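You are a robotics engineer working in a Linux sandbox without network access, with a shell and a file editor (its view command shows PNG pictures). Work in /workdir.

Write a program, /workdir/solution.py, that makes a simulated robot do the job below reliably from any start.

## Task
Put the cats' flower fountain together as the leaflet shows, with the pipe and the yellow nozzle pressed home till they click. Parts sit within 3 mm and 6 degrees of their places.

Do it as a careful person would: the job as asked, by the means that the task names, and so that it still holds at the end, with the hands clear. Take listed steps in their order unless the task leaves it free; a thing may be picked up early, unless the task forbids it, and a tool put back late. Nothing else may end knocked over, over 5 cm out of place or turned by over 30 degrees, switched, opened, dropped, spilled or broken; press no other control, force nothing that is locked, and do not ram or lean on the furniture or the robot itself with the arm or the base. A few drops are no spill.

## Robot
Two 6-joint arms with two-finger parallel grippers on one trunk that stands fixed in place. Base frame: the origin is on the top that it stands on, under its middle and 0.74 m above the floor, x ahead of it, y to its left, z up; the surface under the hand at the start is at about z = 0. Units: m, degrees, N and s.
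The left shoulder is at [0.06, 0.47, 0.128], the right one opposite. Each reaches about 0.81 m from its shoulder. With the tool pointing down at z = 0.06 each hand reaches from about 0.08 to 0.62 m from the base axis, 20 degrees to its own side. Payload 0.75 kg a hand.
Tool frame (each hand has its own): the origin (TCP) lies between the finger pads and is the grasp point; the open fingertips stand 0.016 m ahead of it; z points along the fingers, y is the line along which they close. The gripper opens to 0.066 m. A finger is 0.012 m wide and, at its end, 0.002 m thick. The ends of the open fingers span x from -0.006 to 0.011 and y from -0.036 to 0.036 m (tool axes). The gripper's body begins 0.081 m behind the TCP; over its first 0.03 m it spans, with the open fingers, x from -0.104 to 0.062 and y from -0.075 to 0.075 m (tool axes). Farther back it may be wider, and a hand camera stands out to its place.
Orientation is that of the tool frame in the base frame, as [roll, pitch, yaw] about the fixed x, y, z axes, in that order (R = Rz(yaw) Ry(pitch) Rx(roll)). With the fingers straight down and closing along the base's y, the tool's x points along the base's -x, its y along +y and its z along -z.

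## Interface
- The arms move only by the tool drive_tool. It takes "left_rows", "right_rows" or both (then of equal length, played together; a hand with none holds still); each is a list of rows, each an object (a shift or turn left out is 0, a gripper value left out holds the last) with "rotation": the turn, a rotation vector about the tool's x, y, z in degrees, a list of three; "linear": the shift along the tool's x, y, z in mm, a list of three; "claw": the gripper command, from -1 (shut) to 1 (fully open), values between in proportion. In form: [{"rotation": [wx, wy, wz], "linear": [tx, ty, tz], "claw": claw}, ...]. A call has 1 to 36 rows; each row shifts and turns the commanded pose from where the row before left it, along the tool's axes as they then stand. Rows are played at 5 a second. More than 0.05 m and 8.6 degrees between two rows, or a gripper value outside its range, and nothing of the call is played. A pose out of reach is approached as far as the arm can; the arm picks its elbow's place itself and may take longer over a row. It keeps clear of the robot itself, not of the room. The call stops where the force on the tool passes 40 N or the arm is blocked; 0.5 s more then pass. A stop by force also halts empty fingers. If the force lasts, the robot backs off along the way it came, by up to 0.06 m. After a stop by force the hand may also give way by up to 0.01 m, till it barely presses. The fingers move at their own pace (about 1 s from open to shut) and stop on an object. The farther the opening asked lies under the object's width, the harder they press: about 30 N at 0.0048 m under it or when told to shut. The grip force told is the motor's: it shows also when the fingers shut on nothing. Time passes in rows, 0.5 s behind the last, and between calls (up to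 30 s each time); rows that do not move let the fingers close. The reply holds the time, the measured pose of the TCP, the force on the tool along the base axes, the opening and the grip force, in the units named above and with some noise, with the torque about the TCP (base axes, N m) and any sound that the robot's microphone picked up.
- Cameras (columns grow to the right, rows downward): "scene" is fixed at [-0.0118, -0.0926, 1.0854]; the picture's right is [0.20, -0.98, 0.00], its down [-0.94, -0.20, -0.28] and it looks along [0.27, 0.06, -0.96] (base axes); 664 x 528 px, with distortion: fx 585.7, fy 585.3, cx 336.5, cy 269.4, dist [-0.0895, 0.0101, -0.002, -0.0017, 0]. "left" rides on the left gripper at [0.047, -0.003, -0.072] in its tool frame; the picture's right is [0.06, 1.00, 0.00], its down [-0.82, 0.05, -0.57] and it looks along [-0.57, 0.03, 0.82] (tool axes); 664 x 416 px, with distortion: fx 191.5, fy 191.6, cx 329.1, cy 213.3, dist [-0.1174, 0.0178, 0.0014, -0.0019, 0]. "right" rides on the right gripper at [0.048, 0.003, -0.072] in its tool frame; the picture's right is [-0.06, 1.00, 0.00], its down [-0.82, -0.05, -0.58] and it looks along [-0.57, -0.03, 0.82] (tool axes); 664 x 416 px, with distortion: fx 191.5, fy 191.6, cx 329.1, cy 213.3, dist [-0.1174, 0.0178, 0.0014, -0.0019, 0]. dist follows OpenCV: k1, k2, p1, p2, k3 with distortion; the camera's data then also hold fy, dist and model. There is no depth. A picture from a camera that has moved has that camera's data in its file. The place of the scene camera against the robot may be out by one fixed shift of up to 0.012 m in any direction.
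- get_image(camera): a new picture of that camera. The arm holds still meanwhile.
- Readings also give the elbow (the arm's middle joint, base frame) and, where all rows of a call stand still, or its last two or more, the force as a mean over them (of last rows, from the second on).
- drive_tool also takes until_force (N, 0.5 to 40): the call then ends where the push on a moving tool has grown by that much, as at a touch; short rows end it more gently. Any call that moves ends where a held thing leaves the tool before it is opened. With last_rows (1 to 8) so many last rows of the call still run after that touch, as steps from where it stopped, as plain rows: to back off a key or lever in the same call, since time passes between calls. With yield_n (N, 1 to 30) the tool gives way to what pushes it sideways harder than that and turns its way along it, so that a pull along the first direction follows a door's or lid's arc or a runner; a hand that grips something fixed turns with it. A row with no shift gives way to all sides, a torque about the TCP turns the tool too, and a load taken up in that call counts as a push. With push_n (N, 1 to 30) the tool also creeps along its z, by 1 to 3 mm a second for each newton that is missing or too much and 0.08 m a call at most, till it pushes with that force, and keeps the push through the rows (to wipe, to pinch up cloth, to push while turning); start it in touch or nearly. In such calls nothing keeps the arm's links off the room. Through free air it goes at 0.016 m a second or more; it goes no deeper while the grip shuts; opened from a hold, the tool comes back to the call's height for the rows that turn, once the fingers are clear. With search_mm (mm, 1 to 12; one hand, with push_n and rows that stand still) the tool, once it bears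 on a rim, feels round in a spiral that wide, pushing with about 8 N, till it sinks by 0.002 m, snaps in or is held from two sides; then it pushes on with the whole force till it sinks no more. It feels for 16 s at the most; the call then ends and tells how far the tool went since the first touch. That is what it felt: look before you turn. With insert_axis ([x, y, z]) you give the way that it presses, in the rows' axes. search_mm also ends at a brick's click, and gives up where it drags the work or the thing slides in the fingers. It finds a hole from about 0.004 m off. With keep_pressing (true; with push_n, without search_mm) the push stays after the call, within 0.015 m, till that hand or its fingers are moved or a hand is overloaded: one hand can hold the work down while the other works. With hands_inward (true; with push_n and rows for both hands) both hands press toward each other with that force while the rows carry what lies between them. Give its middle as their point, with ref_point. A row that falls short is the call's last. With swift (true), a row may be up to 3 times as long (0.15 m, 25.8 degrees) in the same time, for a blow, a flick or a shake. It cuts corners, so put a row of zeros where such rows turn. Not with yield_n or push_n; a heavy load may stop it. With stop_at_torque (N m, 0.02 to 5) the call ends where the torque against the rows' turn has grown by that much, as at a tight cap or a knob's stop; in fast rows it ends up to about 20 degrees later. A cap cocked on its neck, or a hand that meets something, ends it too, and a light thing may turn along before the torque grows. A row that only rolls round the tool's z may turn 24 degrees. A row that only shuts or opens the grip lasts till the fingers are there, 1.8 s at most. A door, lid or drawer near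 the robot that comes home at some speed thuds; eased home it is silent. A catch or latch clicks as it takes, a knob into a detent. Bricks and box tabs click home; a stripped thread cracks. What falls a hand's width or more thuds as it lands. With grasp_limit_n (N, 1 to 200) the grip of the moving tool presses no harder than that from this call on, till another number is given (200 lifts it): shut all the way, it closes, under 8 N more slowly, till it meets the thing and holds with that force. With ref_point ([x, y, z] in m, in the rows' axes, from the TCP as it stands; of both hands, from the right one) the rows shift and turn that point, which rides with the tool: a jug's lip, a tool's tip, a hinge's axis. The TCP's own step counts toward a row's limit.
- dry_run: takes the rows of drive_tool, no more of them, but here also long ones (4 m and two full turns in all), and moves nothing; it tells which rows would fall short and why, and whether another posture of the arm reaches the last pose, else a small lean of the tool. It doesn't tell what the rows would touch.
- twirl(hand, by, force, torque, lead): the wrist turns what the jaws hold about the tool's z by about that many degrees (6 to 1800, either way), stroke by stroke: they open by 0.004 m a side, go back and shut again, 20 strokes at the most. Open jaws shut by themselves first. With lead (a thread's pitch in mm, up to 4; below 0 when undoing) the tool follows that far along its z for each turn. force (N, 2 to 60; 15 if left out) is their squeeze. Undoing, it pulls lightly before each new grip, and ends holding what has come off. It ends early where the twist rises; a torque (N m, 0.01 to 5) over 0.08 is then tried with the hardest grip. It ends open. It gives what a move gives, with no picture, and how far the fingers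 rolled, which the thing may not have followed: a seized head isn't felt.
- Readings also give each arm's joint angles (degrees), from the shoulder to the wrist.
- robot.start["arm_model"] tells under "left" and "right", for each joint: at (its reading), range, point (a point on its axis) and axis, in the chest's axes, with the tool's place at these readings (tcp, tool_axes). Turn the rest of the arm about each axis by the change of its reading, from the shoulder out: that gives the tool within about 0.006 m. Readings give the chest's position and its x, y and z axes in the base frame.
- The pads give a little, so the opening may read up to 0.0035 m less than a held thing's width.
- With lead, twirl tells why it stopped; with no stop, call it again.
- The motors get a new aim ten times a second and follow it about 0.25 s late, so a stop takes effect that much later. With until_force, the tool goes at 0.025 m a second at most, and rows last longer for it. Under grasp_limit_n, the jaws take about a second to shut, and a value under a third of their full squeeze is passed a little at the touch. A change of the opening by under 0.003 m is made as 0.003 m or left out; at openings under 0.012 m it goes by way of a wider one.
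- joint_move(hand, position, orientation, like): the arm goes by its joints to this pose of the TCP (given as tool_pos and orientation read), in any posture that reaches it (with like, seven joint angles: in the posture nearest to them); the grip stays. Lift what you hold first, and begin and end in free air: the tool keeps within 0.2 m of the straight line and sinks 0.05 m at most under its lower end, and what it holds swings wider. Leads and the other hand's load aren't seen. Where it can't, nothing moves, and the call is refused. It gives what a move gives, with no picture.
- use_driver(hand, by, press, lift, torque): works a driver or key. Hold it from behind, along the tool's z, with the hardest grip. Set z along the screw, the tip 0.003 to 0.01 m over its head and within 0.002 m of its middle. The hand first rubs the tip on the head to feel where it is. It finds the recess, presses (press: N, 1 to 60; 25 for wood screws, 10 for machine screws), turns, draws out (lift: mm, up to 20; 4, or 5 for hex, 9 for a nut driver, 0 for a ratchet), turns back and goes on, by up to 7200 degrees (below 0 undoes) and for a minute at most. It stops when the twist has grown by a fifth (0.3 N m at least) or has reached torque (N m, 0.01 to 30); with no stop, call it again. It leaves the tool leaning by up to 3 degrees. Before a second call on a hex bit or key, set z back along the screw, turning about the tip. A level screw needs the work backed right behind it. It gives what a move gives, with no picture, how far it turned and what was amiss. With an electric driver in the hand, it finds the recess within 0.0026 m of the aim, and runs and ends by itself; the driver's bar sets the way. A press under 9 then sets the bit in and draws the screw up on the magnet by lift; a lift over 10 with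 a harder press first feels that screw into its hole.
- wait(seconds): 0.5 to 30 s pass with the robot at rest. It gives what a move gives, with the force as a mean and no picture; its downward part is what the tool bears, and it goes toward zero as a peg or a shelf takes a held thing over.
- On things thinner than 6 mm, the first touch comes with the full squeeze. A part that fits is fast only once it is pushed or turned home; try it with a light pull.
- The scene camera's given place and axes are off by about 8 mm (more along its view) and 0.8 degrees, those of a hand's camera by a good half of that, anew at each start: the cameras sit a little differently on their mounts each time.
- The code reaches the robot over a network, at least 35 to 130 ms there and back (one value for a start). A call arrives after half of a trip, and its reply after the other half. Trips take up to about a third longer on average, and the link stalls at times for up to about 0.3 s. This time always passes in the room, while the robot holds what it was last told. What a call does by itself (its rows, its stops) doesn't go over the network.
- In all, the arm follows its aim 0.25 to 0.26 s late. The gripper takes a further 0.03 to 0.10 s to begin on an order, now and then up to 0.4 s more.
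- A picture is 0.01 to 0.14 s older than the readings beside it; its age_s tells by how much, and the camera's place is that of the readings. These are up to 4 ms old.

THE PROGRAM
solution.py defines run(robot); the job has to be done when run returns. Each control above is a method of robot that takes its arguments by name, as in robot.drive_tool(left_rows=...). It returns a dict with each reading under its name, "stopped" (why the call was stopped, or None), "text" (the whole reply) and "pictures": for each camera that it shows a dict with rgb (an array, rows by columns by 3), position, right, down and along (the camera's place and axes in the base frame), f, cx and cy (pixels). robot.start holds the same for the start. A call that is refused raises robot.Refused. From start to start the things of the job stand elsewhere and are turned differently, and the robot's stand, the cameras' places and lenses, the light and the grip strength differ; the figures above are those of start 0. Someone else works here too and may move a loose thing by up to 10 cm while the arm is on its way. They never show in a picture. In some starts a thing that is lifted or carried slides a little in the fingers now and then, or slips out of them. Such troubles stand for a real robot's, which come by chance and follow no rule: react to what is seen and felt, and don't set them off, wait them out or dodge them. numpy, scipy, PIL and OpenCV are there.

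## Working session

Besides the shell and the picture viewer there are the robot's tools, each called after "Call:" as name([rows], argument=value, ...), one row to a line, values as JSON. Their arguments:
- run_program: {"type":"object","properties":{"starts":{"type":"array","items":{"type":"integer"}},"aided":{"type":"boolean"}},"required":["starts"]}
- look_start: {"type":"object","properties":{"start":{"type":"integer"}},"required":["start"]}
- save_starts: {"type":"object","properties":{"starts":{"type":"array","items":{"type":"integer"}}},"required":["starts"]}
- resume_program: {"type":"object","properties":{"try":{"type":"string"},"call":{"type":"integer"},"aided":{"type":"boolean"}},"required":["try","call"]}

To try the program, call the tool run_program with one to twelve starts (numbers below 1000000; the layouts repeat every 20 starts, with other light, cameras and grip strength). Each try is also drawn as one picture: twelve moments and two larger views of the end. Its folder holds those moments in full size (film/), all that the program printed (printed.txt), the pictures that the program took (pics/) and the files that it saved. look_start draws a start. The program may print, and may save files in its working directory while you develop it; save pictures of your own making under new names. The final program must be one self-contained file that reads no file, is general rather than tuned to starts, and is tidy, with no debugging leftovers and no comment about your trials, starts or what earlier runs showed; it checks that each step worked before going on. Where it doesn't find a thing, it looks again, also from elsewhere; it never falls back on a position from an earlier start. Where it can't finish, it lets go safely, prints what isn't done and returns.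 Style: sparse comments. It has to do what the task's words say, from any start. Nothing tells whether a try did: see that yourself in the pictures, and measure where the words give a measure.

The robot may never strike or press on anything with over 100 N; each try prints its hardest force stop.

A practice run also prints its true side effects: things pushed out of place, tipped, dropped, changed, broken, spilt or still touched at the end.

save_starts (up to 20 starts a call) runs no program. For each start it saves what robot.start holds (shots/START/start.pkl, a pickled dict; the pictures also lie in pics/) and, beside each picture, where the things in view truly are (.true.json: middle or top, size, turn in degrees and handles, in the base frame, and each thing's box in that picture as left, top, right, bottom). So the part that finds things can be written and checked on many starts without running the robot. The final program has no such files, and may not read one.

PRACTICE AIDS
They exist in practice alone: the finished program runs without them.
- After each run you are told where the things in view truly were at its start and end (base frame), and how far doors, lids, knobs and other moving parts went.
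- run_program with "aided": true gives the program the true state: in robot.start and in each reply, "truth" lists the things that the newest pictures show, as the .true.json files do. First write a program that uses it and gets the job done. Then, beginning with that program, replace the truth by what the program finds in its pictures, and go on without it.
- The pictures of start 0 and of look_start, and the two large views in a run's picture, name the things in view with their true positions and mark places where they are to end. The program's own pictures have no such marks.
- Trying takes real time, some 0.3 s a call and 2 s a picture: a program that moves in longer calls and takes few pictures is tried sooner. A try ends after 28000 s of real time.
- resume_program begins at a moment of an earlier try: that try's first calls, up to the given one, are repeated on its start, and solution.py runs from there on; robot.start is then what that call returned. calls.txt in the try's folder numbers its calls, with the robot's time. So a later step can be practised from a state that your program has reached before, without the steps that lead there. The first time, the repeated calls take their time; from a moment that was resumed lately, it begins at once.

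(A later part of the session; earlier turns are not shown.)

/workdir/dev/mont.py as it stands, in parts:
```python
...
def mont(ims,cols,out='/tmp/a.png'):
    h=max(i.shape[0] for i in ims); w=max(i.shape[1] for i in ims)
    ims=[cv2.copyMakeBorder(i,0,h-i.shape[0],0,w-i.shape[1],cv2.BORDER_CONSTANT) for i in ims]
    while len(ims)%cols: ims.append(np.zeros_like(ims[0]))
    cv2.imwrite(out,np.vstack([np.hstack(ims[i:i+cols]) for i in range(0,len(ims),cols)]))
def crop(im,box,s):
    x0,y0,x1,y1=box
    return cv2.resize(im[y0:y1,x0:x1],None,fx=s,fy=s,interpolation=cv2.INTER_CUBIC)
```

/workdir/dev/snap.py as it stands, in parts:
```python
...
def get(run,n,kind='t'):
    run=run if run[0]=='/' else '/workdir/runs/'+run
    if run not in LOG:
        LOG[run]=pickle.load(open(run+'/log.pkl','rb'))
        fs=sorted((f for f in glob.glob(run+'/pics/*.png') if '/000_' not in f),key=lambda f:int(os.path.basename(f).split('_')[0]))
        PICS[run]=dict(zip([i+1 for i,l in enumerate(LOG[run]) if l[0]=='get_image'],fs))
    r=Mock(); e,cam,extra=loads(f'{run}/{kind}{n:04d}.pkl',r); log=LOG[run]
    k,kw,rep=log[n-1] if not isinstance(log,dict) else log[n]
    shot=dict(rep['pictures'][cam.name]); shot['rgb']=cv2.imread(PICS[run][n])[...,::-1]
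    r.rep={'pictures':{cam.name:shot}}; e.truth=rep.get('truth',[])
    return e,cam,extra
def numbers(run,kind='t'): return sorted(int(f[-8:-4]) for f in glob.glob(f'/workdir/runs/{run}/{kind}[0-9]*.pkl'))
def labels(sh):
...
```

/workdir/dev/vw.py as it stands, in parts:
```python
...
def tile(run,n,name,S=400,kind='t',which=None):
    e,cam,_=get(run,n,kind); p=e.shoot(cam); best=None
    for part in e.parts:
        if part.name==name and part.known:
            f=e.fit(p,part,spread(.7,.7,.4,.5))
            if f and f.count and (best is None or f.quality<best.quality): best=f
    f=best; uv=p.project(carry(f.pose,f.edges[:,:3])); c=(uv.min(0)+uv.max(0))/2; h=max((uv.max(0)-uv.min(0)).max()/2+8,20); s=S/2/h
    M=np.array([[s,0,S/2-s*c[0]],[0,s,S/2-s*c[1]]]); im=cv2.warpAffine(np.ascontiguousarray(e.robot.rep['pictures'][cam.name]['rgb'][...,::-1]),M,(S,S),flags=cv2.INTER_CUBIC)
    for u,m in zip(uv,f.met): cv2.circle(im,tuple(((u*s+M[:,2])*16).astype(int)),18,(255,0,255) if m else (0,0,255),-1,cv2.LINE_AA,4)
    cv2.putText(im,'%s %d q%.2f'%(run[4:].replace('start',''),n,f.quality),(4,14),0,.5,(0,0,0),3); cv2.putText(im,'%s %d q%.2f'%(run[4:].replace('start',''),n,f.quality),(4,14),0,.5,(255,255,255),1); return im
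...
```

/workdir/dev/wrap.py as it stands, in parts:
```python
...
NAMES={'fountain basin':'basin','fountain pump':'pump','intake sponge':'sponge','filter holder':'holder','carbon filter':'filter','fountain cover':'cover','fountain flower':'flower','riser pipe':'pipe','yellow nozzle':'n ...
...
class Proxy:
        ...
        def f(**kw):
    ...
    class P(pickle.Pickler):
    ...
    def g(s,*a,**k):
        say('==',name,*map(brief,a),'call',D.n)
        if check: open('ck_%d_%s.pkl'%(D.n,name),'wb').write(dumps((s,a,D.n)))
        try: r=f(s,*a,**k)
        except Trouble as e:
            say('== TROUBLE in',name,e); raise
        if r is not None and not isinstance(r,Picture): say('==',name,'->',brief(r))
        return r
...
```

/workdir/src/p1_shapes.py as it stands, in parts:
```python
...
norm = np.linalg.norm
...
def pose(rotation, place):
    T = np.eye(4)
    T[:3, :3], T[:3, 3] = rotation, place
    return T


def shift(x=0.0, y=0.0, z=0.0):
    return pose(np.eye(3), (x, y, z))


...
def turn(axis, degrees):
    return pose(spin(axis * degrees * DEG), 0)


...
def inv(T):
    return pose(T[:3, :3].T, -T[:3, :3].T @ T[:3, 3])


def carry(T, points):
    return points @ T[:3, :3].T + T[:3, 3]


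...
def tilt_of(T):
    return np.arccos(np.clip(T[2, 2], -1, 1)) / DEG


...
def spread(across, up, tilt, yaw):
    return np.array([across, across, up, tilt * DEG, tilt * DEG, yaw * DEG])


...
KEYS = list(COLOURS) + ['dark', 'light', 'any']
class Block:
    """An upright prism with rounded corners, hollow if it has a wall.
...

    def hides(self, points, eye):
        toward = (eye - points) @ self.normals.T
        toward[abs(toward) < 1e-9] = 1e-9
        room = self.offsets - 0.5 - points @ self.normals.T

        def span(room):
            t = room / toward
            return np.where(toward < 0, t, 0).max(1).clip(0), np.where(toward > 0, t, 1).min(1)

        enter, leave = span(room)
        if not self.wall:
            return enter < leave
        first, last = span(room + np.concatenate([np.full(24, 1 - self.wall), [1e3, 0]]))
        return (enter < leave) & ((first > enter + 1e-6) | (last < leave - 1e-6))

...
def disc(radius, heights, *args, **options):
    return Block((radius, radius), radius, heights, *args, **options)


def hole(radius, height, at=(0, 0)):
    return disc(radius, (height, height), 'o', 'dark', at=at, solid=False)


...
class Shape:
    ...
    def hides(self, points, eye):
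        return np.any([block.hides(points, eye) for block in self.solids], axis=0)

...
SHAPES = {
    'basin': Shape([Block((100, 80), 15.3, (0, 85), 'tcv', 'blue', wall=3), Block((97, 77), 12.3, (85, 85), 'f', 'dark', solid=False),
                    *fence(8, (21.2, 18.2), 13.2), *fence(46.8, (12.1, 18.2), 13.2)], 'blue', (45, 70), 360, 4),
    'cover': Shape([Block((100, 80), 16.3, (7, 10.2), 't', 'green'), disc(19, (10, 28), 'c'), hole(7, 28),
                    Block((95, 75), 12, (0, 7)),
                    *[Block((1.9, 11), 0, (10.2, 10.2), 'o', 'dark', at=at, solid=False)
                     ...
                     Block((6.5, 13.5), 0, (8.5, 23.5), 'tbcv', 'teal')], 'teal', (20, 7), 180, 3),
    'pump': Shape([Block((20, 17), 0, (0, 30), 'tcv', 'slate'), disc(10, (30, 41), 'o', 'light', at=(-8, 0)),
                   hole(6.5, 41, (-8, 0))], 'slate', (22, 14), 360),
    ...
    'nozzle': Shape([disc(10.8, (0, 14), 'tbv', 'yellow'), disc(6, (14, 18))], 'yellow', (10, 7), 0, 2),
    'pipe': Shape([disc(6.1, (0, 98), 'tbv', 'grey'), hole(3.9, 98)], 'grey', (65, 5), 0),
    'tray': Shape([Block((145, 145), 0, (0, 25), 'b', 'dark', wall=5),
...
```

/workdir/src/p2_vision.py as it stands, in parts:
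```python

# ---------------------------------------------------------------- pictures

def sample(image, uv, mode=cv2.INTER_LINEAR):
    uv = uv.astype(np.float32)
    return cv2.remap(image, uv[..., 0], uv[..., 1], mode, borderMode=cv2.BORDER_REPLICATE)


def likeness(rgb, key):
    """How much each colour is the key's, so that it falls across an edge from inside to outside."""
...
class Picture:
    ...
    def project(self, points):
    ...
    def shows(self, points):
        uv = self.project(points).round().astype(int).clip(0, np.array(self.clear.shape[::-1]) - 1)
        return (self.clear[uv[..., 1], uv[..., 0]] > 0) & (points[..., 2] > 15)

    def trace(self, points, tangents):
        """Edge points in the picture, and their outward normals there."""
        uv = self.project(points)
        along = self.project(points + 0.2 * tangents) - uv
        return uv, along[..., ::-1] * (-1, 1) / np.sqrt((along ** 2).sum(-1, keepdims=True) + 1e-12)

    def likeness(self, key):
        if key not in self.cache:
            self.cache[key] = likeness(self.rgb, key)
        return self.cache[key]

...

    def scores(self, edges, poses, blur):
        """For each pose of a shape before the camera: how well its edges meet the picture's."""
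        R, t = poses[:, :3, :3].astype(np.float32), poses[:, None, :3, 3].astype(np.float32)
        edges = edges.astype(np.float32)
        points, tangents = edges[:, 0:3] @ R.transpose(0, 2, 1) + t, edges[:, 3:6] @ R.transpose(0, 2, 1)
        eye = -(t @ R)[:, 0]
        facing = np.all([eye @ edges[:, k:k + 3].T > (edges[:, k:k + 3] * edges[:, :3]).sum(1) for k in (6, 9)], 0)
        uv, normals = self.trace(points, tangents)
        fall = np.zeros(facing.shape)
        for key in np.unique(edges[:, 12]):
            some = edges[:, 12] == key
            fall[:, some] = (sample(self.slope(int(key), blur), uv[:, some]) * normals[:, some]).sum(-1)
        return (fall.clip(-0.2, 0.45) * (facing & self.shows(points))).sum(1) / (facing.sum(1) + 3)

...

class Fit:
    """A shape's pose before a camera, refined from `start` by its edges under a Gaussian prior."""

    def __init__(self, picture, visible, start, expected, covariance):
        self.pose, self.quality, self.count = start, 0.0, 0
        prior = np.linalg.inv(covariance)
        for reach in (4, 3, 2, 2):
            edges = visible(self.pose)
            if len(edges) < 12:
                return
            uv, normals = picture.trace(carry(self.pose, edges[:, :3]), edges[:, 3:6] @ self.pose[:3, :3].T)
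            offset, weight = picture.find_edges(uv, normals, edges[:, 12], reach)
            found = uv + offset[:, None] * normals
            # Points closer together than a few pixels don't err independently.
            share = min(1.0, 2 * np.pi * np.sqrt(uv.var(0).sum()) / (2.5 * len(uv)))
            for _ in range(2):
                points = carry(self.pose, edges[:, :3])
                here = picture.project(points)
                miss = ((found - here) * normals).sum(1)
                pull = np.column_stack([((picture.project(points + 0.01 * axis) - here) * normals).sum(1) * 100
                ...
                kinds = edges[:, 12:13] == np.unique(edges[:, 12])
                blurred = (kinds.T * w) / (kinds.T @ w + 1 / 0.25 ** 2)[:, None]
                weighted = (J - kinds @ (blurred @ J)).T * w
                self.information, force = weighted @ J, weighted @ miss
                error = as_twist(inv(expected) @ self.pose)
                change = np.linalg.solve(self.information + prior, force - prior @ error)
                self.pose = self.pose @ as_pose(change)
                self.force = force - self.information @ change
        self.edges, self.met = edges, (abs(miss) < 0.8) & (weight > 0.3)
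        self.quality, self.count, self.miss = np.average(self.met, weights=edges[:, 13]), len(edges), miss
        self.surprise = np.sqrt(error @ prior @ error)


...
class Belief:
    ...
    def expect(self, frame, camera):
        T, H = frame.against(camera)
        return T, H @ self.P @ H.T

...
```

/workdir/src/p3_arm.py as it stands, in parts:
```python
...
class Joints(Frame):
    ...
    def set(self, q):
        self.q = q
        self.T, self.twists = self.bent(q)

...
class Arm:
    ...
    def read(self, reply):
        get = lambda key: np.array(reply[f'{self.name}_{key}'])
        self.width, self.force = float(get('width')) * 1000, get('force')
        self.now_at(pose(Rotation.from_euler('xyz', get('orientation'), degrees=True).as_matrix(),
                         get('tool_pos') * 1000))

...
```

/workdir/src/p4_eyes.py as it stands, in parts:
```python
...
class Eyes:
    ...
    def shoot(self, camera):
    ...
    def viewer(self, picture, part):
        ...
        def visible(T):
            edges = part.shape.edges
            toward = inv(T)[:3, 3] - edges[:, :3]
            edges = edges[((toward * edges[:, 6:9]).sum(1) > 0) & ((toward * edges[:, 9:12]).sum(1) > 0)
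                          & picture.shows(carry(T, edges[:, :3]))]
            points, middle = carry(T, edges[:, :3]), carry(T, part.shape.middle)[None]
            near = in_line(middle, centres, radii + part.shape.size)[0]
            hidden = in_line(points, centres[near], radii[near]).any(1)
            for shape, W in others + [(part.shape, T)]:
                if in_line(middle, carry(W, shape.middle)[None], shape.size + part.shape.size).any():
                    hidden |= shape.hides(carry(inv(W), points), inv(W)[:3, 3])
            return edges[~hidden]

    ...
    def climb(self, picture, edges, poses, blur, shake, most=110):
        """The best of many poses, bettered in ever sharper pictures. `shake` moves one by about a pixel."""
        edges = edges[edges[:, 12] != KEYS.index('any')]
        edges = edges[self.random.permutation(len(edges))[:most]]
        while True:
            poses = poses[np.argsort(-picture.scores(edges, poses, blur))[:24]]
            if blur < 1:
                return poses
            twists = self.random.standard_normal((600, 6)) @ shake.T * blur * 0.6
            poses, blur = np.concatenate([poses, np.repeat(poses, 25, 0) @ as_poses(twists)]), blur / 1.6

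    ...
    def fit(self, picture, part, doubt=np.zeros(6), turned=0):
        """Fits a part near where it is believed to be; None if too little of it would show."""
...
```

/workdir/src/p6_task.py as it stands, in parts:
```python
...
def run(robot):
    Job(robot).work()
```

```bash
cd /workdir/dev && export OMP_NUM_THREADS=1 && cp -r ../src /tmp/src_v1 && cat > crop.py <<'EOF'
# crop.py run:n:part[:halfmm] ...   raw crops around a part
from snap import *
ims=[]
for spec in sys.argv[1:]:
    run,n,name,*h=spec.split(':'); run=[os.path.basename(r) for r in glob.glob('/workdir/runs/'+run.replace('_','_start'))][0]
    e,cam,_=get(run,int(n),'t' if numbers(run,'t') else 's'); p=e.shoot(cam); part=[q for q in e.parts if q.name==name][0]
    T=e.belief.expect(part,cam)[0]; uv=p.project(carry(T,part.shape.hull)); c=(uv.min(0)+uv.max(0))/2; S=400; s=S/2/max((uv.max(0)-uv.min(0)).max()/2*(float(h[0]) if h else 1.3)+6,18)
    M=np.array([[s,0,S/2-s*c[0]],[0,s,S/2-s*c[1]]]); im=cv2.warpAffine(np.ascontiguousarray(e.robot.rep['pictures'][cam.name]['rgb'][...,::-1]),M,(S,S),flags=cv2.INTER_CUBIC)
    cv2.putText(im,spec,(4,14),0,.5,(0,0,255),1); ims.append(im)
mont(ims,4)
EOF
for r in 101 107 111; do grep -nE "== (install|fetch|put|insert|release) pipe" ../runs/010_start$r/trace.txt | tr '\n' ' '; echo; awk '/== view|cheat/{print}' ../runs/010_start$r/trace.txt | head -3; grep -E "^#[0-9]+ (LEFT|RIGHT|SCENE)" ../runs/010_start$r/trace.txt | head -12 | cut -c1-14 | tr '\n' ' '; echo; done
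```

```text
102:== install pipe call 85 105:== fetch pipe left g(38,45,10) call 85 121:== put pipe left g(38,45,10) 45.0 call 99 131:== insert pipe left 45.0 [left] call 108 138:== release pipe left g(38,45,10) basin call 113 
#5 SCENE #6 SCENE bas:0 #7 LEFT bas!0. #8 RIGHT bas!0 #10 LEFT bas:0 #12 LEFT bas:0 #14 LEFT bas:0 #16 LEFT bas:0 #19 RIGHT bas! #21 RIGHT bas: #25 LEFT bas:0 #27 LEFT bas:0 
107:== install pipe call 89 110:== fetch pipe left g(38,45,0) call 89 126:== put pipe left g(38,45,0) 0.0 call 103 134:== insert pipe left 0.0 [left] call 110 143:== release pipe left g(38,45,0) basin call 117 
#5 SCENE #6 SCENE bas:0 #7 LEFT bas!0. #8 RIGHT hol:0 #10 LEFT bas:0 #12 LEFT bas:0 #14 LEFT bas:0 #16 LEFT bas:0 #19 RIGHT hol: #21 RIGHT bas! #25 LEFT cov:0 #27 LEFT cov:0 
171:== install pipe call 140 174:== fetch pipe right g(38,165,38) call 140 190:== put pipe right g(38,165,38) -255.0 call 154 198:== insert pipe right -255.0 [right] call 161 208:== release pipe right g(38,165,38) basin call 169 
#5 SCENE #6 SCENE bas:0 #7 LEFT cov:0. #8 RIGHT bas!0 #10 LEFT bas:0 #12 LEFT bas:0 #14 LEFT bas:0 #16 LEFT bas:0 #19 RIGHT bas: #21 RIGHT bas: #25 LEFT bas:0 #27 LEFT bas!0 
```

```bash
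cd /workdir/dev && export OMP_NUM_THREADS=1 && sed -n '106,137p' ../runs/010_start101/trace.txt | grep -E "LEFT|RIGHT" | cut -c1-9 | tr '\n' ' '; python3 crop.py 010_101:12:pipe 010_101:14:pipe 010_101:88:pipe 010_101:92:pipe 010_101:97:pipe 010_101:101:pipe 010_107:12:pipe 010_107:14:pipe 010_111:12:pipe 010_6:12:pipe 010_6:14:pipe 010_101:105:pipe 2>&1 | tail -3
```

```text
#88 LEFT  #90 LEFT  #92 LEFT  #94 LEFT  #95 LEFT  #98 LEFT  #101 LEFT #103 LEFT #105 LEFT #111 LEFT #113 LEFT     b=open(f,'rb').read()
      ~~~~^^^^^^^^
FileNotFoundError: [Errno 2] No such file or directory: '/workdir/runs/010_start101/t0097.pkl'
```

```bash
cd /workdir/dev && export OMP_NUM_THREADS=1 && python3 crop.py 010_101:12:pipe 010_101:14:pipe 010_101:88:pipe 010_101:92:pipe 010_101:98:pipe 010_101:101:pipe 010_107:12:pipe 010_107:14:pipe 010_111:12:pipe 010_6:12:pipe 010_6:14:pipe 010_101:111:pipe 2>&1 | tail -3
```

```text
(no output)
```

View /tmp/a.png

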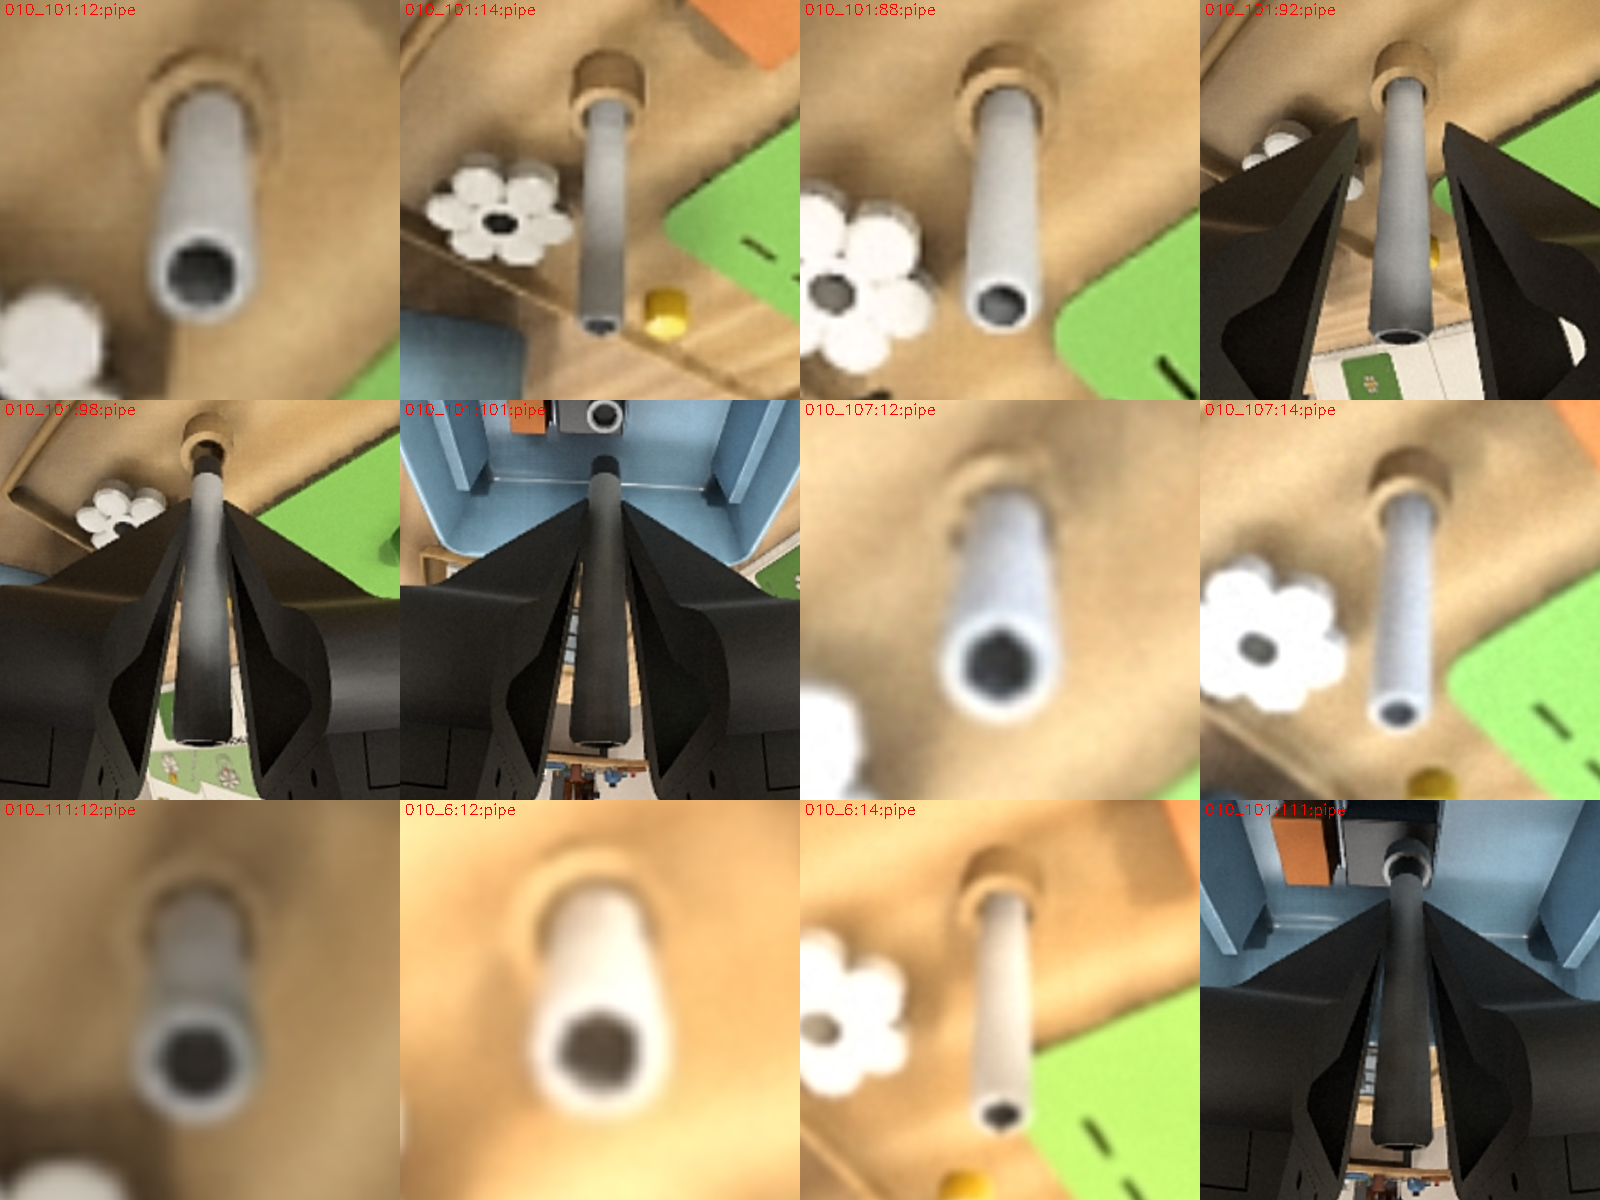

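```bash
cd /workdir && export OMP_NUM_THREADS=1 && python3 - <<'EOF'
import re
p='src/p2_vision.py'; s=open(p).read()
s=s.replace('''# ---------------------------------------------------------------- pictures
''','''# ---------------------------------------------------------------- pictures

# Brightness and two colour differences; those count double, since shadows hardly change them.
TONES = np.array([(0.58, 0.58, 0.58), (1.4, 0, -1.4), (0.8, -1.6, 0.8)], np.float32).T

''')
a=s.index('    def scores(self'); b=s.index('class Fit:')
s=s[:a]+'''    def grain(self, blur):
        """The direction of the edges round each pixel, as a doubled angle."""
        if blur not in self.cache:
            u, v = (cv2.Sobel(self.rgb @ TONES, -1, k, 1 - k, scale=1 / 8) for k in (1, 0))
            uu, vv, uv = (u * u).sum(2), (v * v).sum(2), (u * v).sum(2)
            field = cv2.merge([uu - vv, 2 * uv]) / (uu + vv + 12 ** 2)[..., None]
            self.cache[blur] = cv2.GaussianBlur(field, (0, 0), blur) * np.float32(np.hypot(blur, 1.4) / 1.4)
        return self.cache[blur]

    def scores(self, edges, poses, blur):
        """For each pose of a shape before the camera: how well its edges meet the picture's."""
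        R, t = poses[:, :3, :3].astype(np.float32), poses[:, None, :3, 3].astype(np.float32)
        edges = edges.astype(np.float32)
        points, tangents = edges[:, 0:3] @ R.transpose(0, 2, 1) + t, edges[:, 3:6] @ R.transpose(0, 2, 1)
        eye = -(t @ R)[:, 0]
        facing = np.all([eye @ edges[:, k:k + 3].T > (edges[:, k:k + 3] * edges[:, :3]).sum(1) for k in (6, 9)], 0)
        uv, normals = self.trace(points, tangents)
        u, v, grain = normals[..., 0], normals[..., 1], sample(self.grain(blur), uv)
        score = 0.25 * (grain[..., 0] * (u * u - v * v) + grain[..., 1] * 2 * u * v).clip(-0.4, 1)
        for key in set(edges[:, 12].astype(int)) - {KEYS.index('any')}:
            some = edges[:, 12] == key
            score[:, some] += (sample(self.slope(key, blur), uv[:, some]) * normals[:, some]).sum(-1).clip(-0.1, 0.35)
        return (score * (facing & self.shows(points))).sum(1) / (facing.sum(1) + 3)

    def find_edges(self, uv, normals, keys, reach):
        """For each normal: where the picture's edge lies on it, how much that counts, and if one could show."""
        steps = np.arange(-reach - 2, reach + 2.1, 0.5)
        line = uv[:, None] + steps[None, :, None] * normals[:, None]
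        aside = (normals[:, ::-1] * (1, -1))[:, None]
        left, middle, right = (sample(self.rgb, line + k * aside, cv2.INTER_CUBIC) for k in (-1, 0, 1))
        rgb, steps = (left + middle + right) / 3, steps[4:-4]
        slope = norm((rgb[:, 5:-3] - rgb[:, 3:-5]) @ TONES, axis=2) + 1e-6
        square = (2 - 1.5 * norm((right - left)[:, 4:-4] @ TONES, axis=2) / slope).clip(0, 1)
        brightest = rgb[:, 4:-4].max(2)
        strong = (slope / (4 + 0.03 * brightest) - 0.5).clip(0, 1)
        suits = np.ones_like(slope)
        for key in set(keys.astype(int)) - {KEYS.index('any')}:
            like = likeness(rgb[keys == key], key)
            least = 0 if KEYS[key] in ('dark', 'light') else 0.4
            suits[keys == key] = (least + (like[:, 1:-7] - like[:, 7:-1]) / 0.25).clip(least / 2, 1)
        weight = np.zeros_like(slope)
        weight[:, 1:-1] = (slope[:, 1:-1] >= slope[:, 2:]) & (slope[:, 1:-1] > slope[:, :-2])
        weight *= square * strong * suits
        i, j = np.arange(len(uv)), (weight * slope ** 0.3 * np.exp(-(steps / reach) ** 2)).argmax(1).clip(1, len(steps) - 2)
        a, b, c = slope[i, j - 1], slope[i, j], slope[i, j + 1]
        offset = steps[j] + 0.25 * (a - c) / np.minimum(a - 2 * b + c, -1e-6)
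        blind = (rgb[:, 4:-4].min((1, 2)) > 225) | (brightest.max(1) < 45)
        return offset.clip(-reach, reach), weight[i, j], ~blind


'''+s[b:]
s=s.replace("offset, weight = picture.find_edges","offset, weight, lit = picture.find_edges")
s=s.replace('''        self.edges, self.met = edges, (abs(miss) < 0.8) & (weight > 0.3)
        self.quality, self.count, self.miss = np.average(self.met, weights=edges[:, 13]), len(edges), miss
''','''        near = abs(miss) < 0.65 + 0.25 * picture.focal[0] / norm(points, axis=1)
        self.edges, self.met, self.miss = edges, near * (weight / 0.7).clip(0, 1), miss
        counts = edges[:, 13] * np.maximum(lit, self.met)
        self.quality, self.count = self.met @ edges[:, 13] / (counts.sum() + 1), counts.sum()
''')
open(p,'w').write(s)

p='src/p1_shapes.py'; s=open(p).read()
s=s.replace('''    def hides(self, points, eye):
        toward = (eye - points) @ self.normals.T
        toward[abs(toward) < 1e-9] = 1e-9
        room = self.offsets - 0.5 - points @ self.normals.T
''','''    def hides(self, points, eye, margin):
        toward = (eye - points) @ self.normals.T
        toward[abs(toward) < 1e-9] = 1e-9
        room = self.offsets + margin - points @ self.normals.T
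''').replace("np.full(24, 1 - self.wall)","np.full(24, -2 * margin - self.wall)")
s=s.replace('''    def hides(self, points, eye):
        return np.any([block.hides(points, eye) for block in self.solids], axis=0)''','''    def hides(self, points, eye, margin):
        return np.any([block.hides(points, eye, margin) for block in self.solids], axis=0)''')
s=s.replace("Shape([Block((20, 17), 0, (0, 30), 'tcv', 'slate')","Shape([Block((20, 17), 0, (0, 30), 'tbcv', 'slate')")
s=s.replace("Shape([disc(6.1, (0, 98), 'tbv', 'grey'), hole(3.9, 98)], 'grey', (65, 5), 0),","""Shape([disc(5.6, (0, 11), 'bv', 'dark'), disc(6.1, (11, 96), 'v', 'grey'), disc(5.4, (96, 98), 't', 'grey'),
                   hole(3.9, 98)], 'grey', (65, 5), 0),
    'cup': Shape([disc(11, (0, 20))], None, (0, 0), 0),""")
open(p,'w').write(s)

p='src/p4_eyes.py'; s=open(p).read()
s=s.replace("hidden |= shape.hides(carry(inv(W), points), inv(W)[:3, 3])","hidden |= shape.hides(carry(inv(W), points), inv(W)[:3, 3], -0.5 if W is T else 1.3)")
s=s.replace("        edges = edges[edges[:, 12] != KEYS.index('any')]\n","")
open(p,'w').write(s)
EOF
cd dev && cat > bench.py <<'EOF'
from snap import *
import multiprocessing as mp
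LAB={n:labels(s) for n,s in SHAPES.items()}
only=sys.argv[2].split(',') if len(sys.argv)>2 and sys.argv[2]!='-' else None; STEP=int(sys.argv[3]) if len(sys.argv)>3 else 3
def one(a):
    run,n=a; e,cam,tr=get(run,n); p=e.shoot(cam); out=[]
    for part in list(e.parts):
        if not part.known or not part.shape.colour or (only and part.name not in only): continue
        W=part.world; c=[t for t in e.truth if NAMES.get(t['name'])==part.name and norm(np.array(t['centre'])*1e3-carry(W,part.shape.middle))<2.5 and abs(t['tilt']-tilt_of(W))<2]
        if not c: continue
        ex=e.belief.expect(part,cam)[0]; f=e.fit(p,part,spread(.7,.7,.4,.5))
        if not f or f.count<15: continue
        held=any(a.load is part for a in e.arms); where='own' if held and cam.arm and cam.arm.load is part else 'scene' if not cam.arm else 'near' if norm(carry(ex,part.shape.middle))<150 else 'far'
        d=carry(inv(ex)@f.pose,part.shape.middle)-part.shape.middle; px=norm(carry(f.pose,f.edges[:,:3]),axis=1)/p.focal[0]
        T0=part.T; a=e.random.uniform(0,7); part.T=T0@shift(9*np.cos(a),9*np.sin(a)); g=e.fit(p,part)
        part.T=T0@shift(6*np.cos(a),6*np.sin(a))@turn(Z,4*bool(part.shape.period)); h=e.fit(p,part,spread(5,.7,.4,4)); part.T=T0
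        back=np.nan if not h or h.count<15 else np.sqrt(((p.project(carry(h.pose,f.edges[:,:3]))-p.project(carry(f.pose,f.edges[:,:3])))**2).sum(1).mean())*px.mean()
        out.append((part.name,where,run,n,f.quality,f.count,W[:3,:3]@d,[LAB[part.name][r[:13].round(2).tobytes()] for r in f.edges],f.met,f.miss,f.miss*px,g.quality if g and g.count>=15 else np.nan,back))
    return out
jobs=[(os.path.basename(r),n) for r in sorted(glob.glob('/workdir/runs/'+sys.argv[1])) for n in numbers(os.path.basename(r))[1::STEP]]
with mp.Pool(2) as P: R=[x for o in P.map(one,jobs,8) for x in o]
pickle.dump(R,open('/tmp/bench.pkl','wb'))
for name in SHAPES:
    for w in ('scene','far','near','own'):
        A=[r for r in R if r[0]==name and r[1]==w]
        if len(A)<4: continue
        q=np.array([r[4] for r in A]); d=np.array([r[6] for r in A]); L=np.concatenate([r[7] for r in A]); met=np.concatenate([r[8] for r in A]); mm=np.concatenate([r[10] for r in A]); back=np.array([r[12] for r in A])
        s='%-6s %-5s %3d q %.2f %.2f %.2f wr %.2f %.2f lost %2.0f%% dz%+.1f sd %.1f %.1f |'%(name,w,len(A),*np.percentile(q,[3,15,50]),*np.nanpercentile([r[11] for r in A]+[0],[50,95]),100*np.mean(back>2),d[:,2].mean(),np.sqrt((d[:,:2]**2).mean()),d[:,2].std())
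        for l in sorted(set(L)):
            m=L==l
            if m.sum()>30 and not(name in('flower','cover') and l[0] in '345789' ): s+=' %s %.0f%+.1f'%(l,100*met[m].mean(),np.median(mm[m&(met>.3)]) if (m&(met>.3)).any() else 0)
        print(s)
EOF
sed -i 's/(255,0,255) if m else/(255,0,255) if m>.3 else/' vw.py lib.py wrap.py; time python3 bench.py '010_start*'
```

```text
multiprocessing.pool.RemoteTraceback: 
"""
Traceback (most recent call last):
  File "/workdir/dev/bench.py", line 11, in one
    ex=e.belief.expect(part,cam)[0]; f=e.fit(p,part,spread(.7,.7,.4,.5))
                                       ~~~~~^^^^^^^^^^^^^^^^^^^^^^^^^^^^
  File "/workdir/src/p4_eyes.py", line 93, in fit
    start = self.climb(picture, edges, poses[:int(150 * stray)], blur, root / stray)[0]
            ~~~~~~~~~~^^^^^^^^^^^^^^^^^^^^^^^^^^^^^^^^^^^^^^^^^^^^^^^^^^^^^^^^^^^^^^
  File "/workdir/src/p4_eyes.py", line 57, in climb
    poses = poses[np.argsort(-picture.scores(edges, poses, blur))[:24]]
                              ~~~~~~~~~~~~~~^^^^^^^^^^^^^^^^^^^^
  File "/workdir/src/p2_vision.py", line 104, in scores
    score[:, some] += (sample(self.slope(key, blur), uv[:, some]) * normals[:, some]).sum(-1).clip(-0.1, 0.35)
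                       ~~~~~~~~~~~~~~~~~~~~~~~~~~~~~~~~~~~~~~~~~~~^~~~~~~~~~~~~~~~~~
ValueError: operands could not be broadcast together with shapes (435,23,4) (435,23,2) 
"""

The above exception was the direct cause of the following exception:

Traceback (most recent call last):
  File "/workdir/dev/bench.py", line 21, in <module>
    with mp.Pool(2) as P: R=[x for o in P.map(one,jobs,8) for x in o]
                                        ~~~~~^^^^^^^^^^^^
ValueError: operands could not be broadcast together with shapes (435,23,4) (435,23,2) 

real	0m20.964s
user	0m39.611s
sys	0m1.115s
```

```bash
cd /workdir && export OMP_NUM_THREADS=1 && sed -i "s/if blur not in self.cache:/if ('grain', blur) not in self.cache:/; s/self.cache\[blur\]/self.cache['grain', blur]/" src/p2_vision.py && cd dev && time python3 bench.py '010_start*'
```

```text
basin  scene   6 q 0.72 0.75 0.80 wr 0.28 0.45 lost  0% dz-2.0 sd 0.7 1.5 | 0c 94+0.0 0t 98+0.2 0v 63+0.1 1f 70-1.0 2f 62+0.8 3n 38-0.9 4f 64+0.2 5n 50-0.5
basin  far   124 q 0.47 0.57 0.70 wr 0.23 0.66 lost 44% dz-0.1 sd 0.6 0.9 | 0c 76-0.0 0t 77+0.3 0v 66-0.1 1f 63-0.4 2f 65+0.5 3n 27-0.5 4f 73+0.4 5n 38-0.1
basin  near   39 q 0.42 0.55 0.69 wr 0.31 0.70 lost 59% dz+0.2 sd 0.5 0.5 | 0c 39-0.1 0t 75+0.1 0v 62+0.0 1f 64-0.1 3n 19-0.1 4f 80+0.1 5n 44+0.0
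cover  scene   6 q 0.99 0.99 0.99 wr 0.21 0.82 lost  0% dz+3.0 sd 3.2 6.9 | 0t 100+0.3 1c 100-0.2 2o 100-0.6 6o 100+0.2
cover  far   119 q 0.21 0.63 0.92 wr 0.22 0.61 lost 15% dz-0.0 sd 0.5 0.6 | 0t 91+0.1 1c 70-0.1 2o 80-0.3 6o 69+0.0
cover  near   26 q 0.87 0.93 0.97 wr 0.04 0.32 lost  0% dz-0.0 sd 0.1 0.1 | 0t 98+0.1 1c 74+0.0 2o 99+0.1 6o 99-0.1
cover  own    10 q 0.84 0.88 0.95 wr 0.31 0.39 lost  0% dz+0.2 sd 0.2 0.4 | 0t 97-0.1 1c 83+0.0 2o 100+0.1 6o 79+0.2
holder scene   6 q 0.66 0.67 0.83 wr 0.25 0.69 lost 17% dz+2.6 sd 1.7 4.0 | 0b 94-0.1 0t 88-0.2 1c 82-0.1 2o 80-0.6 3f 51+0.8 4n 66-1.0 5f 62+0.2 6n 58-0.4
holder far    52 q 0.34 0.53 0.76 wr 0.26 0.66 lost 33% dz-0.0 sd 0.4 0.6 | 0b 83+0.1 0t 74+0.0 1c 76+0.0 2o 66-0.3 3f 66+0.3 4n 77-0.2 5f 62-0.0 6n 68+0.0
holder near   25 q 0.12 0.42 0.81 wr 0.31 0.72 lost 48% dz-0.5 sd 1.1 1.2 | 0b 50+0.1 0t 77+0.1 1c 76-0.0 2o 73+0.0 3f 75-0.0 4n 72+0.1 5f 83+0.0 6n 81+0.1
holder own     9 q 0.36 0.73 0.81 wr 0.40 0.64 lost 11% dz-1.0 sd 1.7 1.4 | 0t 76+0.0 1c 81+0.0 2o 77+0.1 3f 70+0.2 4n 87+0.2 5f 80+0.1 6n 81+0.2
filter scene  12 q 0.58 0.64 0.81 wr 0.09 0.61 lost 17% dz+1.0 sd 2.0 5.0 | 0b 74-1.1 0t 94-0.7 1b 81+0.8 1c 80+0.2 1t 62-0.5 1v 53-0.1
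filter far    91 q 0.46 0.64 0.88 wr 0.13 0.67 lost 16% dz+0.0 sd 0.6 0.8 | 0b 85-0.2 0t 90+0.2 1b 75-0.4 1c 56+0.4 1t 71-0.2 1v 72-0.1
filter near   20 q 0.55 0.59 0.75 wr 0.17 0.42 lost  0% dz-0.2 sd 0.7 0.5 | 0b 60-0.1 0t 89-0.2 1b 78-0.2 1c 62+0.2 1t 77-0.0 1v 70-0.1
filter own    19 q 0.35 0.60 0.94 wr 0.25 0.63 lost 21% dz-0.2 sd 1.1 0.9 | 0b 87-0.0 0t 88-0.1 1b 80-0.3 1c 71+0.1 1t 79-0.2 1v 37-0.0
pump   scene   6 q 0.78 0.79 0.80 wr 0.17 0.27 lost  0% dz+1.7 sd 3.5 7.7 | 0b 60-0.6 0c 81-0.3 0t 83-0.2 0v 81-0.9 1o 92+0.3 2o 100-0.7
pump   far    21 q 0.34 0.55 0.75 wr 0.06 0.32 lost 10% dz-0.4 sd 0.4 0.5 | 0b 48-0.2 0c 64-0.3 0t 86-0.1 0v 44-0.5 1o 89+0.1 2o 98-0.1
pump   near   29 q 0.55 0.61 0.76 wr 0.10 0.40 lost 14% dz-0.4 sd 0.3 0.4 | 0b 52-0.1 0c 86-0.0 0t 88-0.1 0v 47-0.3 1o 83+0.0 2o 76+0.0
pump   own    13 q 0.60 0.67 0.77 wr 0.12 0.23 lost  0% dz-0.7 sd 0.4 0.5 | 0b 78-0.0 0c 82-0.0 0t 78-0.0 0v 72-0.1 1o 63+0.1 2o 89+0.0
sponge scene   6 q 0.21 0.62 0.84 wr 0.20 0.31 lost 17% dz-1.9 sd 1.0 1.9 | 0b 71-0.5 0c 83-0.1 0t 78-0.3 0v 60-0.6
sponge far    25 q 0.29 0.36 0.81 wr 0.15 0.42 lost 32% dz-0.5 sd 0.9 0.8 | 0b 64-0.3 0c 73+0.0 0t 78-0.2 0v 61-0.4
sponge near   28 q 0.66 0.82 0.94 wr 0.07 0.41 lost  0% dz-0.5 sd 0.3 0.3 | 0b 77-0.2 0c 95+0.0 0t 95-0.1 0v 81-0.3
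sponge own     8 q 0.60 0.62 0.68 wr 0.08 0.31 lost 50% dz-0.6 sd 1.5 0.3 | 0b 79-0.2 0c 89+0.0 0t 97-0.1 0v 40-0.2
flower scene   6 q 0.87 0.89 0.93 wr 0.03 0.08 lost  0% dz+0.9 sd 2.5 4.4 | 0t 85-0.1 1t 97-0.2 2t 97-0.1
flower far    69 q 0.52 0.73 0.89 wr 0.03 0.18 lost  4% dz-0.2 sd 0.4 0.4 | 0t 81+0.0 1t 84-0.1 2t 81-0.2
flower near   23 q 0.73 0.83 0.92 wr 0.02 0.09 lost  0% dz+0.1 sd 0.2 0.3 | 0t 96+0.1 1t 95+0.0 2t 91+0.1
flower own    10 q 0.74 0.76 0.89 wr 0.05 0.12 lost  0% dz+0.1 sd 0.1 0.1 | 0t 94+0.1 1t 86-0.0 2t 66+0.0
nozzle scene   6 q 0.45 0.49 0.67 wr 0.04 0.36 lost 17% dz-3.5 sd 2.3 5.7 | 0b 58-0.6 0t 90-0.7 0v 41-0.8
nozzle far    61 q 0.24 0.55 0.76 wr 0.02 0.13 lost 10% dz-0.1 sd 0.4 0.6 | 0b 86-0.1 0t 59-0.1 0v 85+0.0
nozzle near   10 q 0.78 0.81 0.89 wr 0.02 0.07 lost  0% dz-0.2 sd 0.1 0.3 | 0b 98-0.0 0t 79-0.1 0v 99+0.1
nozzle own     9 q 0.74 0.81 0.91 wr 0.04 0.09 lost  0% dz+0.0 sd 0.1 0.2 | 0b 97+0.0 0t 86+0.0
pipe   scene   6 q 0.16 0.43 0.68 wr 0.06 0.62 lost 17% dz-0.1 sd 0.3 0.4 | 0b 0+0.0 0v 0+0.0 1v 71+0.2 2t 31+0.8 3o 76-0.9
pipe   far    51 q 0.22 0.40 0.59 wr 0.08 0.61 lost 18% dz-0.0 sd 0.5 0.5 | 0b 7+0.5 0v 1-0.2 1v 66+0.1 2t 52+0.1 3o 75-0.3
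pipe   near   56 q 0.23 0.41 0.56 wr 0.07 0.33 lost 27% dz+0.4 sd 0.5 0.7 | 0b 2-0.2 0v 4-0.1 1v 62+0.1 2t 40+0.0 3o 82-0.1
pipe   own    10 q 0.45 0.48 0.61 wr 0.11 0.54 lost 50% dz+0.6 sd 0.6 0.6 | 0b 69+0.1 0v 60+0.3 1v 54+0.1 2t 28-0.2 3o 84+0.0
real	1m30.201s
user	2m52.128s
sys	0m3.928s
```

```bash
cd /workdir/dev && export OMP_NUM_THREADS=1 && python3 - <<'EOF'
s=open('bench.py').read()
a=s.index("        back=np.nan"); b=s.index("        out.append")
s=s[:a]+'''        uv,nn=p.trace(carry(f.pose,f.edges[:,:3]),f.edges[:,3:6]@f.pose[:3,:3].T)
        back=(np.nan,0) if not h or h.count<15 else (np.sqrt(np.average(((p.project(carry(h.pose,f.edges[:,:3]))-uv)*nn).sum(1)**2,weights=f.met+1e-6)),h.quality)
'''+s[b:]
s=s.replace("lost %2.0f%%","lost %2.0f%% %2.0f%%").replace("100*np.mean(back>2)","100*np.mean(back[:,0]>1),100*np.mean((back[:,0]>1)&(back[:,1]>np.maximum(.55,q-.1)))")
s=s.replace("            if m.sum()>30 and","            if len(sys.argv)>4 and m.sum()>30 and")
open('bench.py','w').write(s)
EOF
time python3 bench.py '010_start*' basin,holder,filter,pipe 4
```

```text
basin  scene   6 q 0.72 0.75 0.80 wr 0.28 0.45 lost  0%  0% dz-2.0 sd 0.7 1.5 |
basin  far    99 q 0.36 0.57 0.70 wr 0.30 0.64 lost 21% 12% dz-0.3 sd 0.9 1.1 |
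basin  near   28 q 0.21 0.51 0.64 wr 0.38 0.66 lost 64% 36% dz+0.3 sd 0.4 0.5 |
holder scene   6 q 0.70 0.79 0.86 wr 0.32 0.47 lost  0%  0% dz+3.3 sd 2.2 5.1 |
holder far    43 q 0.32 0.44 0.69 wr 0.34 0.77 lost 16%  2% dz-0.0 sd 0.6 0.6 |
holder near   17 q 0.19 0.41 0.81 wr 0.22 0.53 lost 53% 18% dz-0.3 sd 1.1 1.1 |
holder own     4 q 0.25 0.29 0.64 wr 0.06 0.41 lost 50%  0% dz-2.0 sd 1.8 2.1 |
filter scene  12 q 0.58 0.64 0.81 wr 0.24 0.66 lost  0%  0% dz+1.0 sd 2.0 5.0 |
filter far    55 q 0.58 0.70 0.84 wr 0.18 0.76 lost  4%  4% dz+0.1 sd 0.5 0.6 |
filter near   17 q 0.58 0.70 0.76 wr 0.16 0.47 lost  6%  6% dz-0.3 sd 0.4 1.2 |
filter own    13 q 0.46 0.60 0.87 wr 0.32 0.58 lost 15%  8% dz-0.5 sd 0.8 1.5 |
pipe   scene   6 q 0.16 0.43 0.68 wr 0.06 0.54 lost 17% 17% dz-0.1 sd 0.3 0.4 |
pipe   far    44 q 0.39 0.46 0.64 wr 0.06 0.42 lost  0%  0% dz+0.2 sd 0.3 0.3 |
pipe   near   42 q 0.18 0.32 0.56 wr 0.08 0.32 lost 31%  0% dz+0.3 sd 0.6 0.6 |
pipe   own     7 q 0.45 0.47 0.52 wr 0.10 0.22 lost 43%  0% dz+0.5 sd 0.7 0.4 |
real	0m43.263s
user	1m20.981s
sys	0m3.037s
```

```bash
cd /workdir/dev && export OMP_NUM_THREADS=1 && python3 vw.py basin:near:0:0.7:3 basin:far:0:0.55:3 holder:near,own:0:0.5:3 pipe:near:0:0.4:3
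```

```text
(no output)
```

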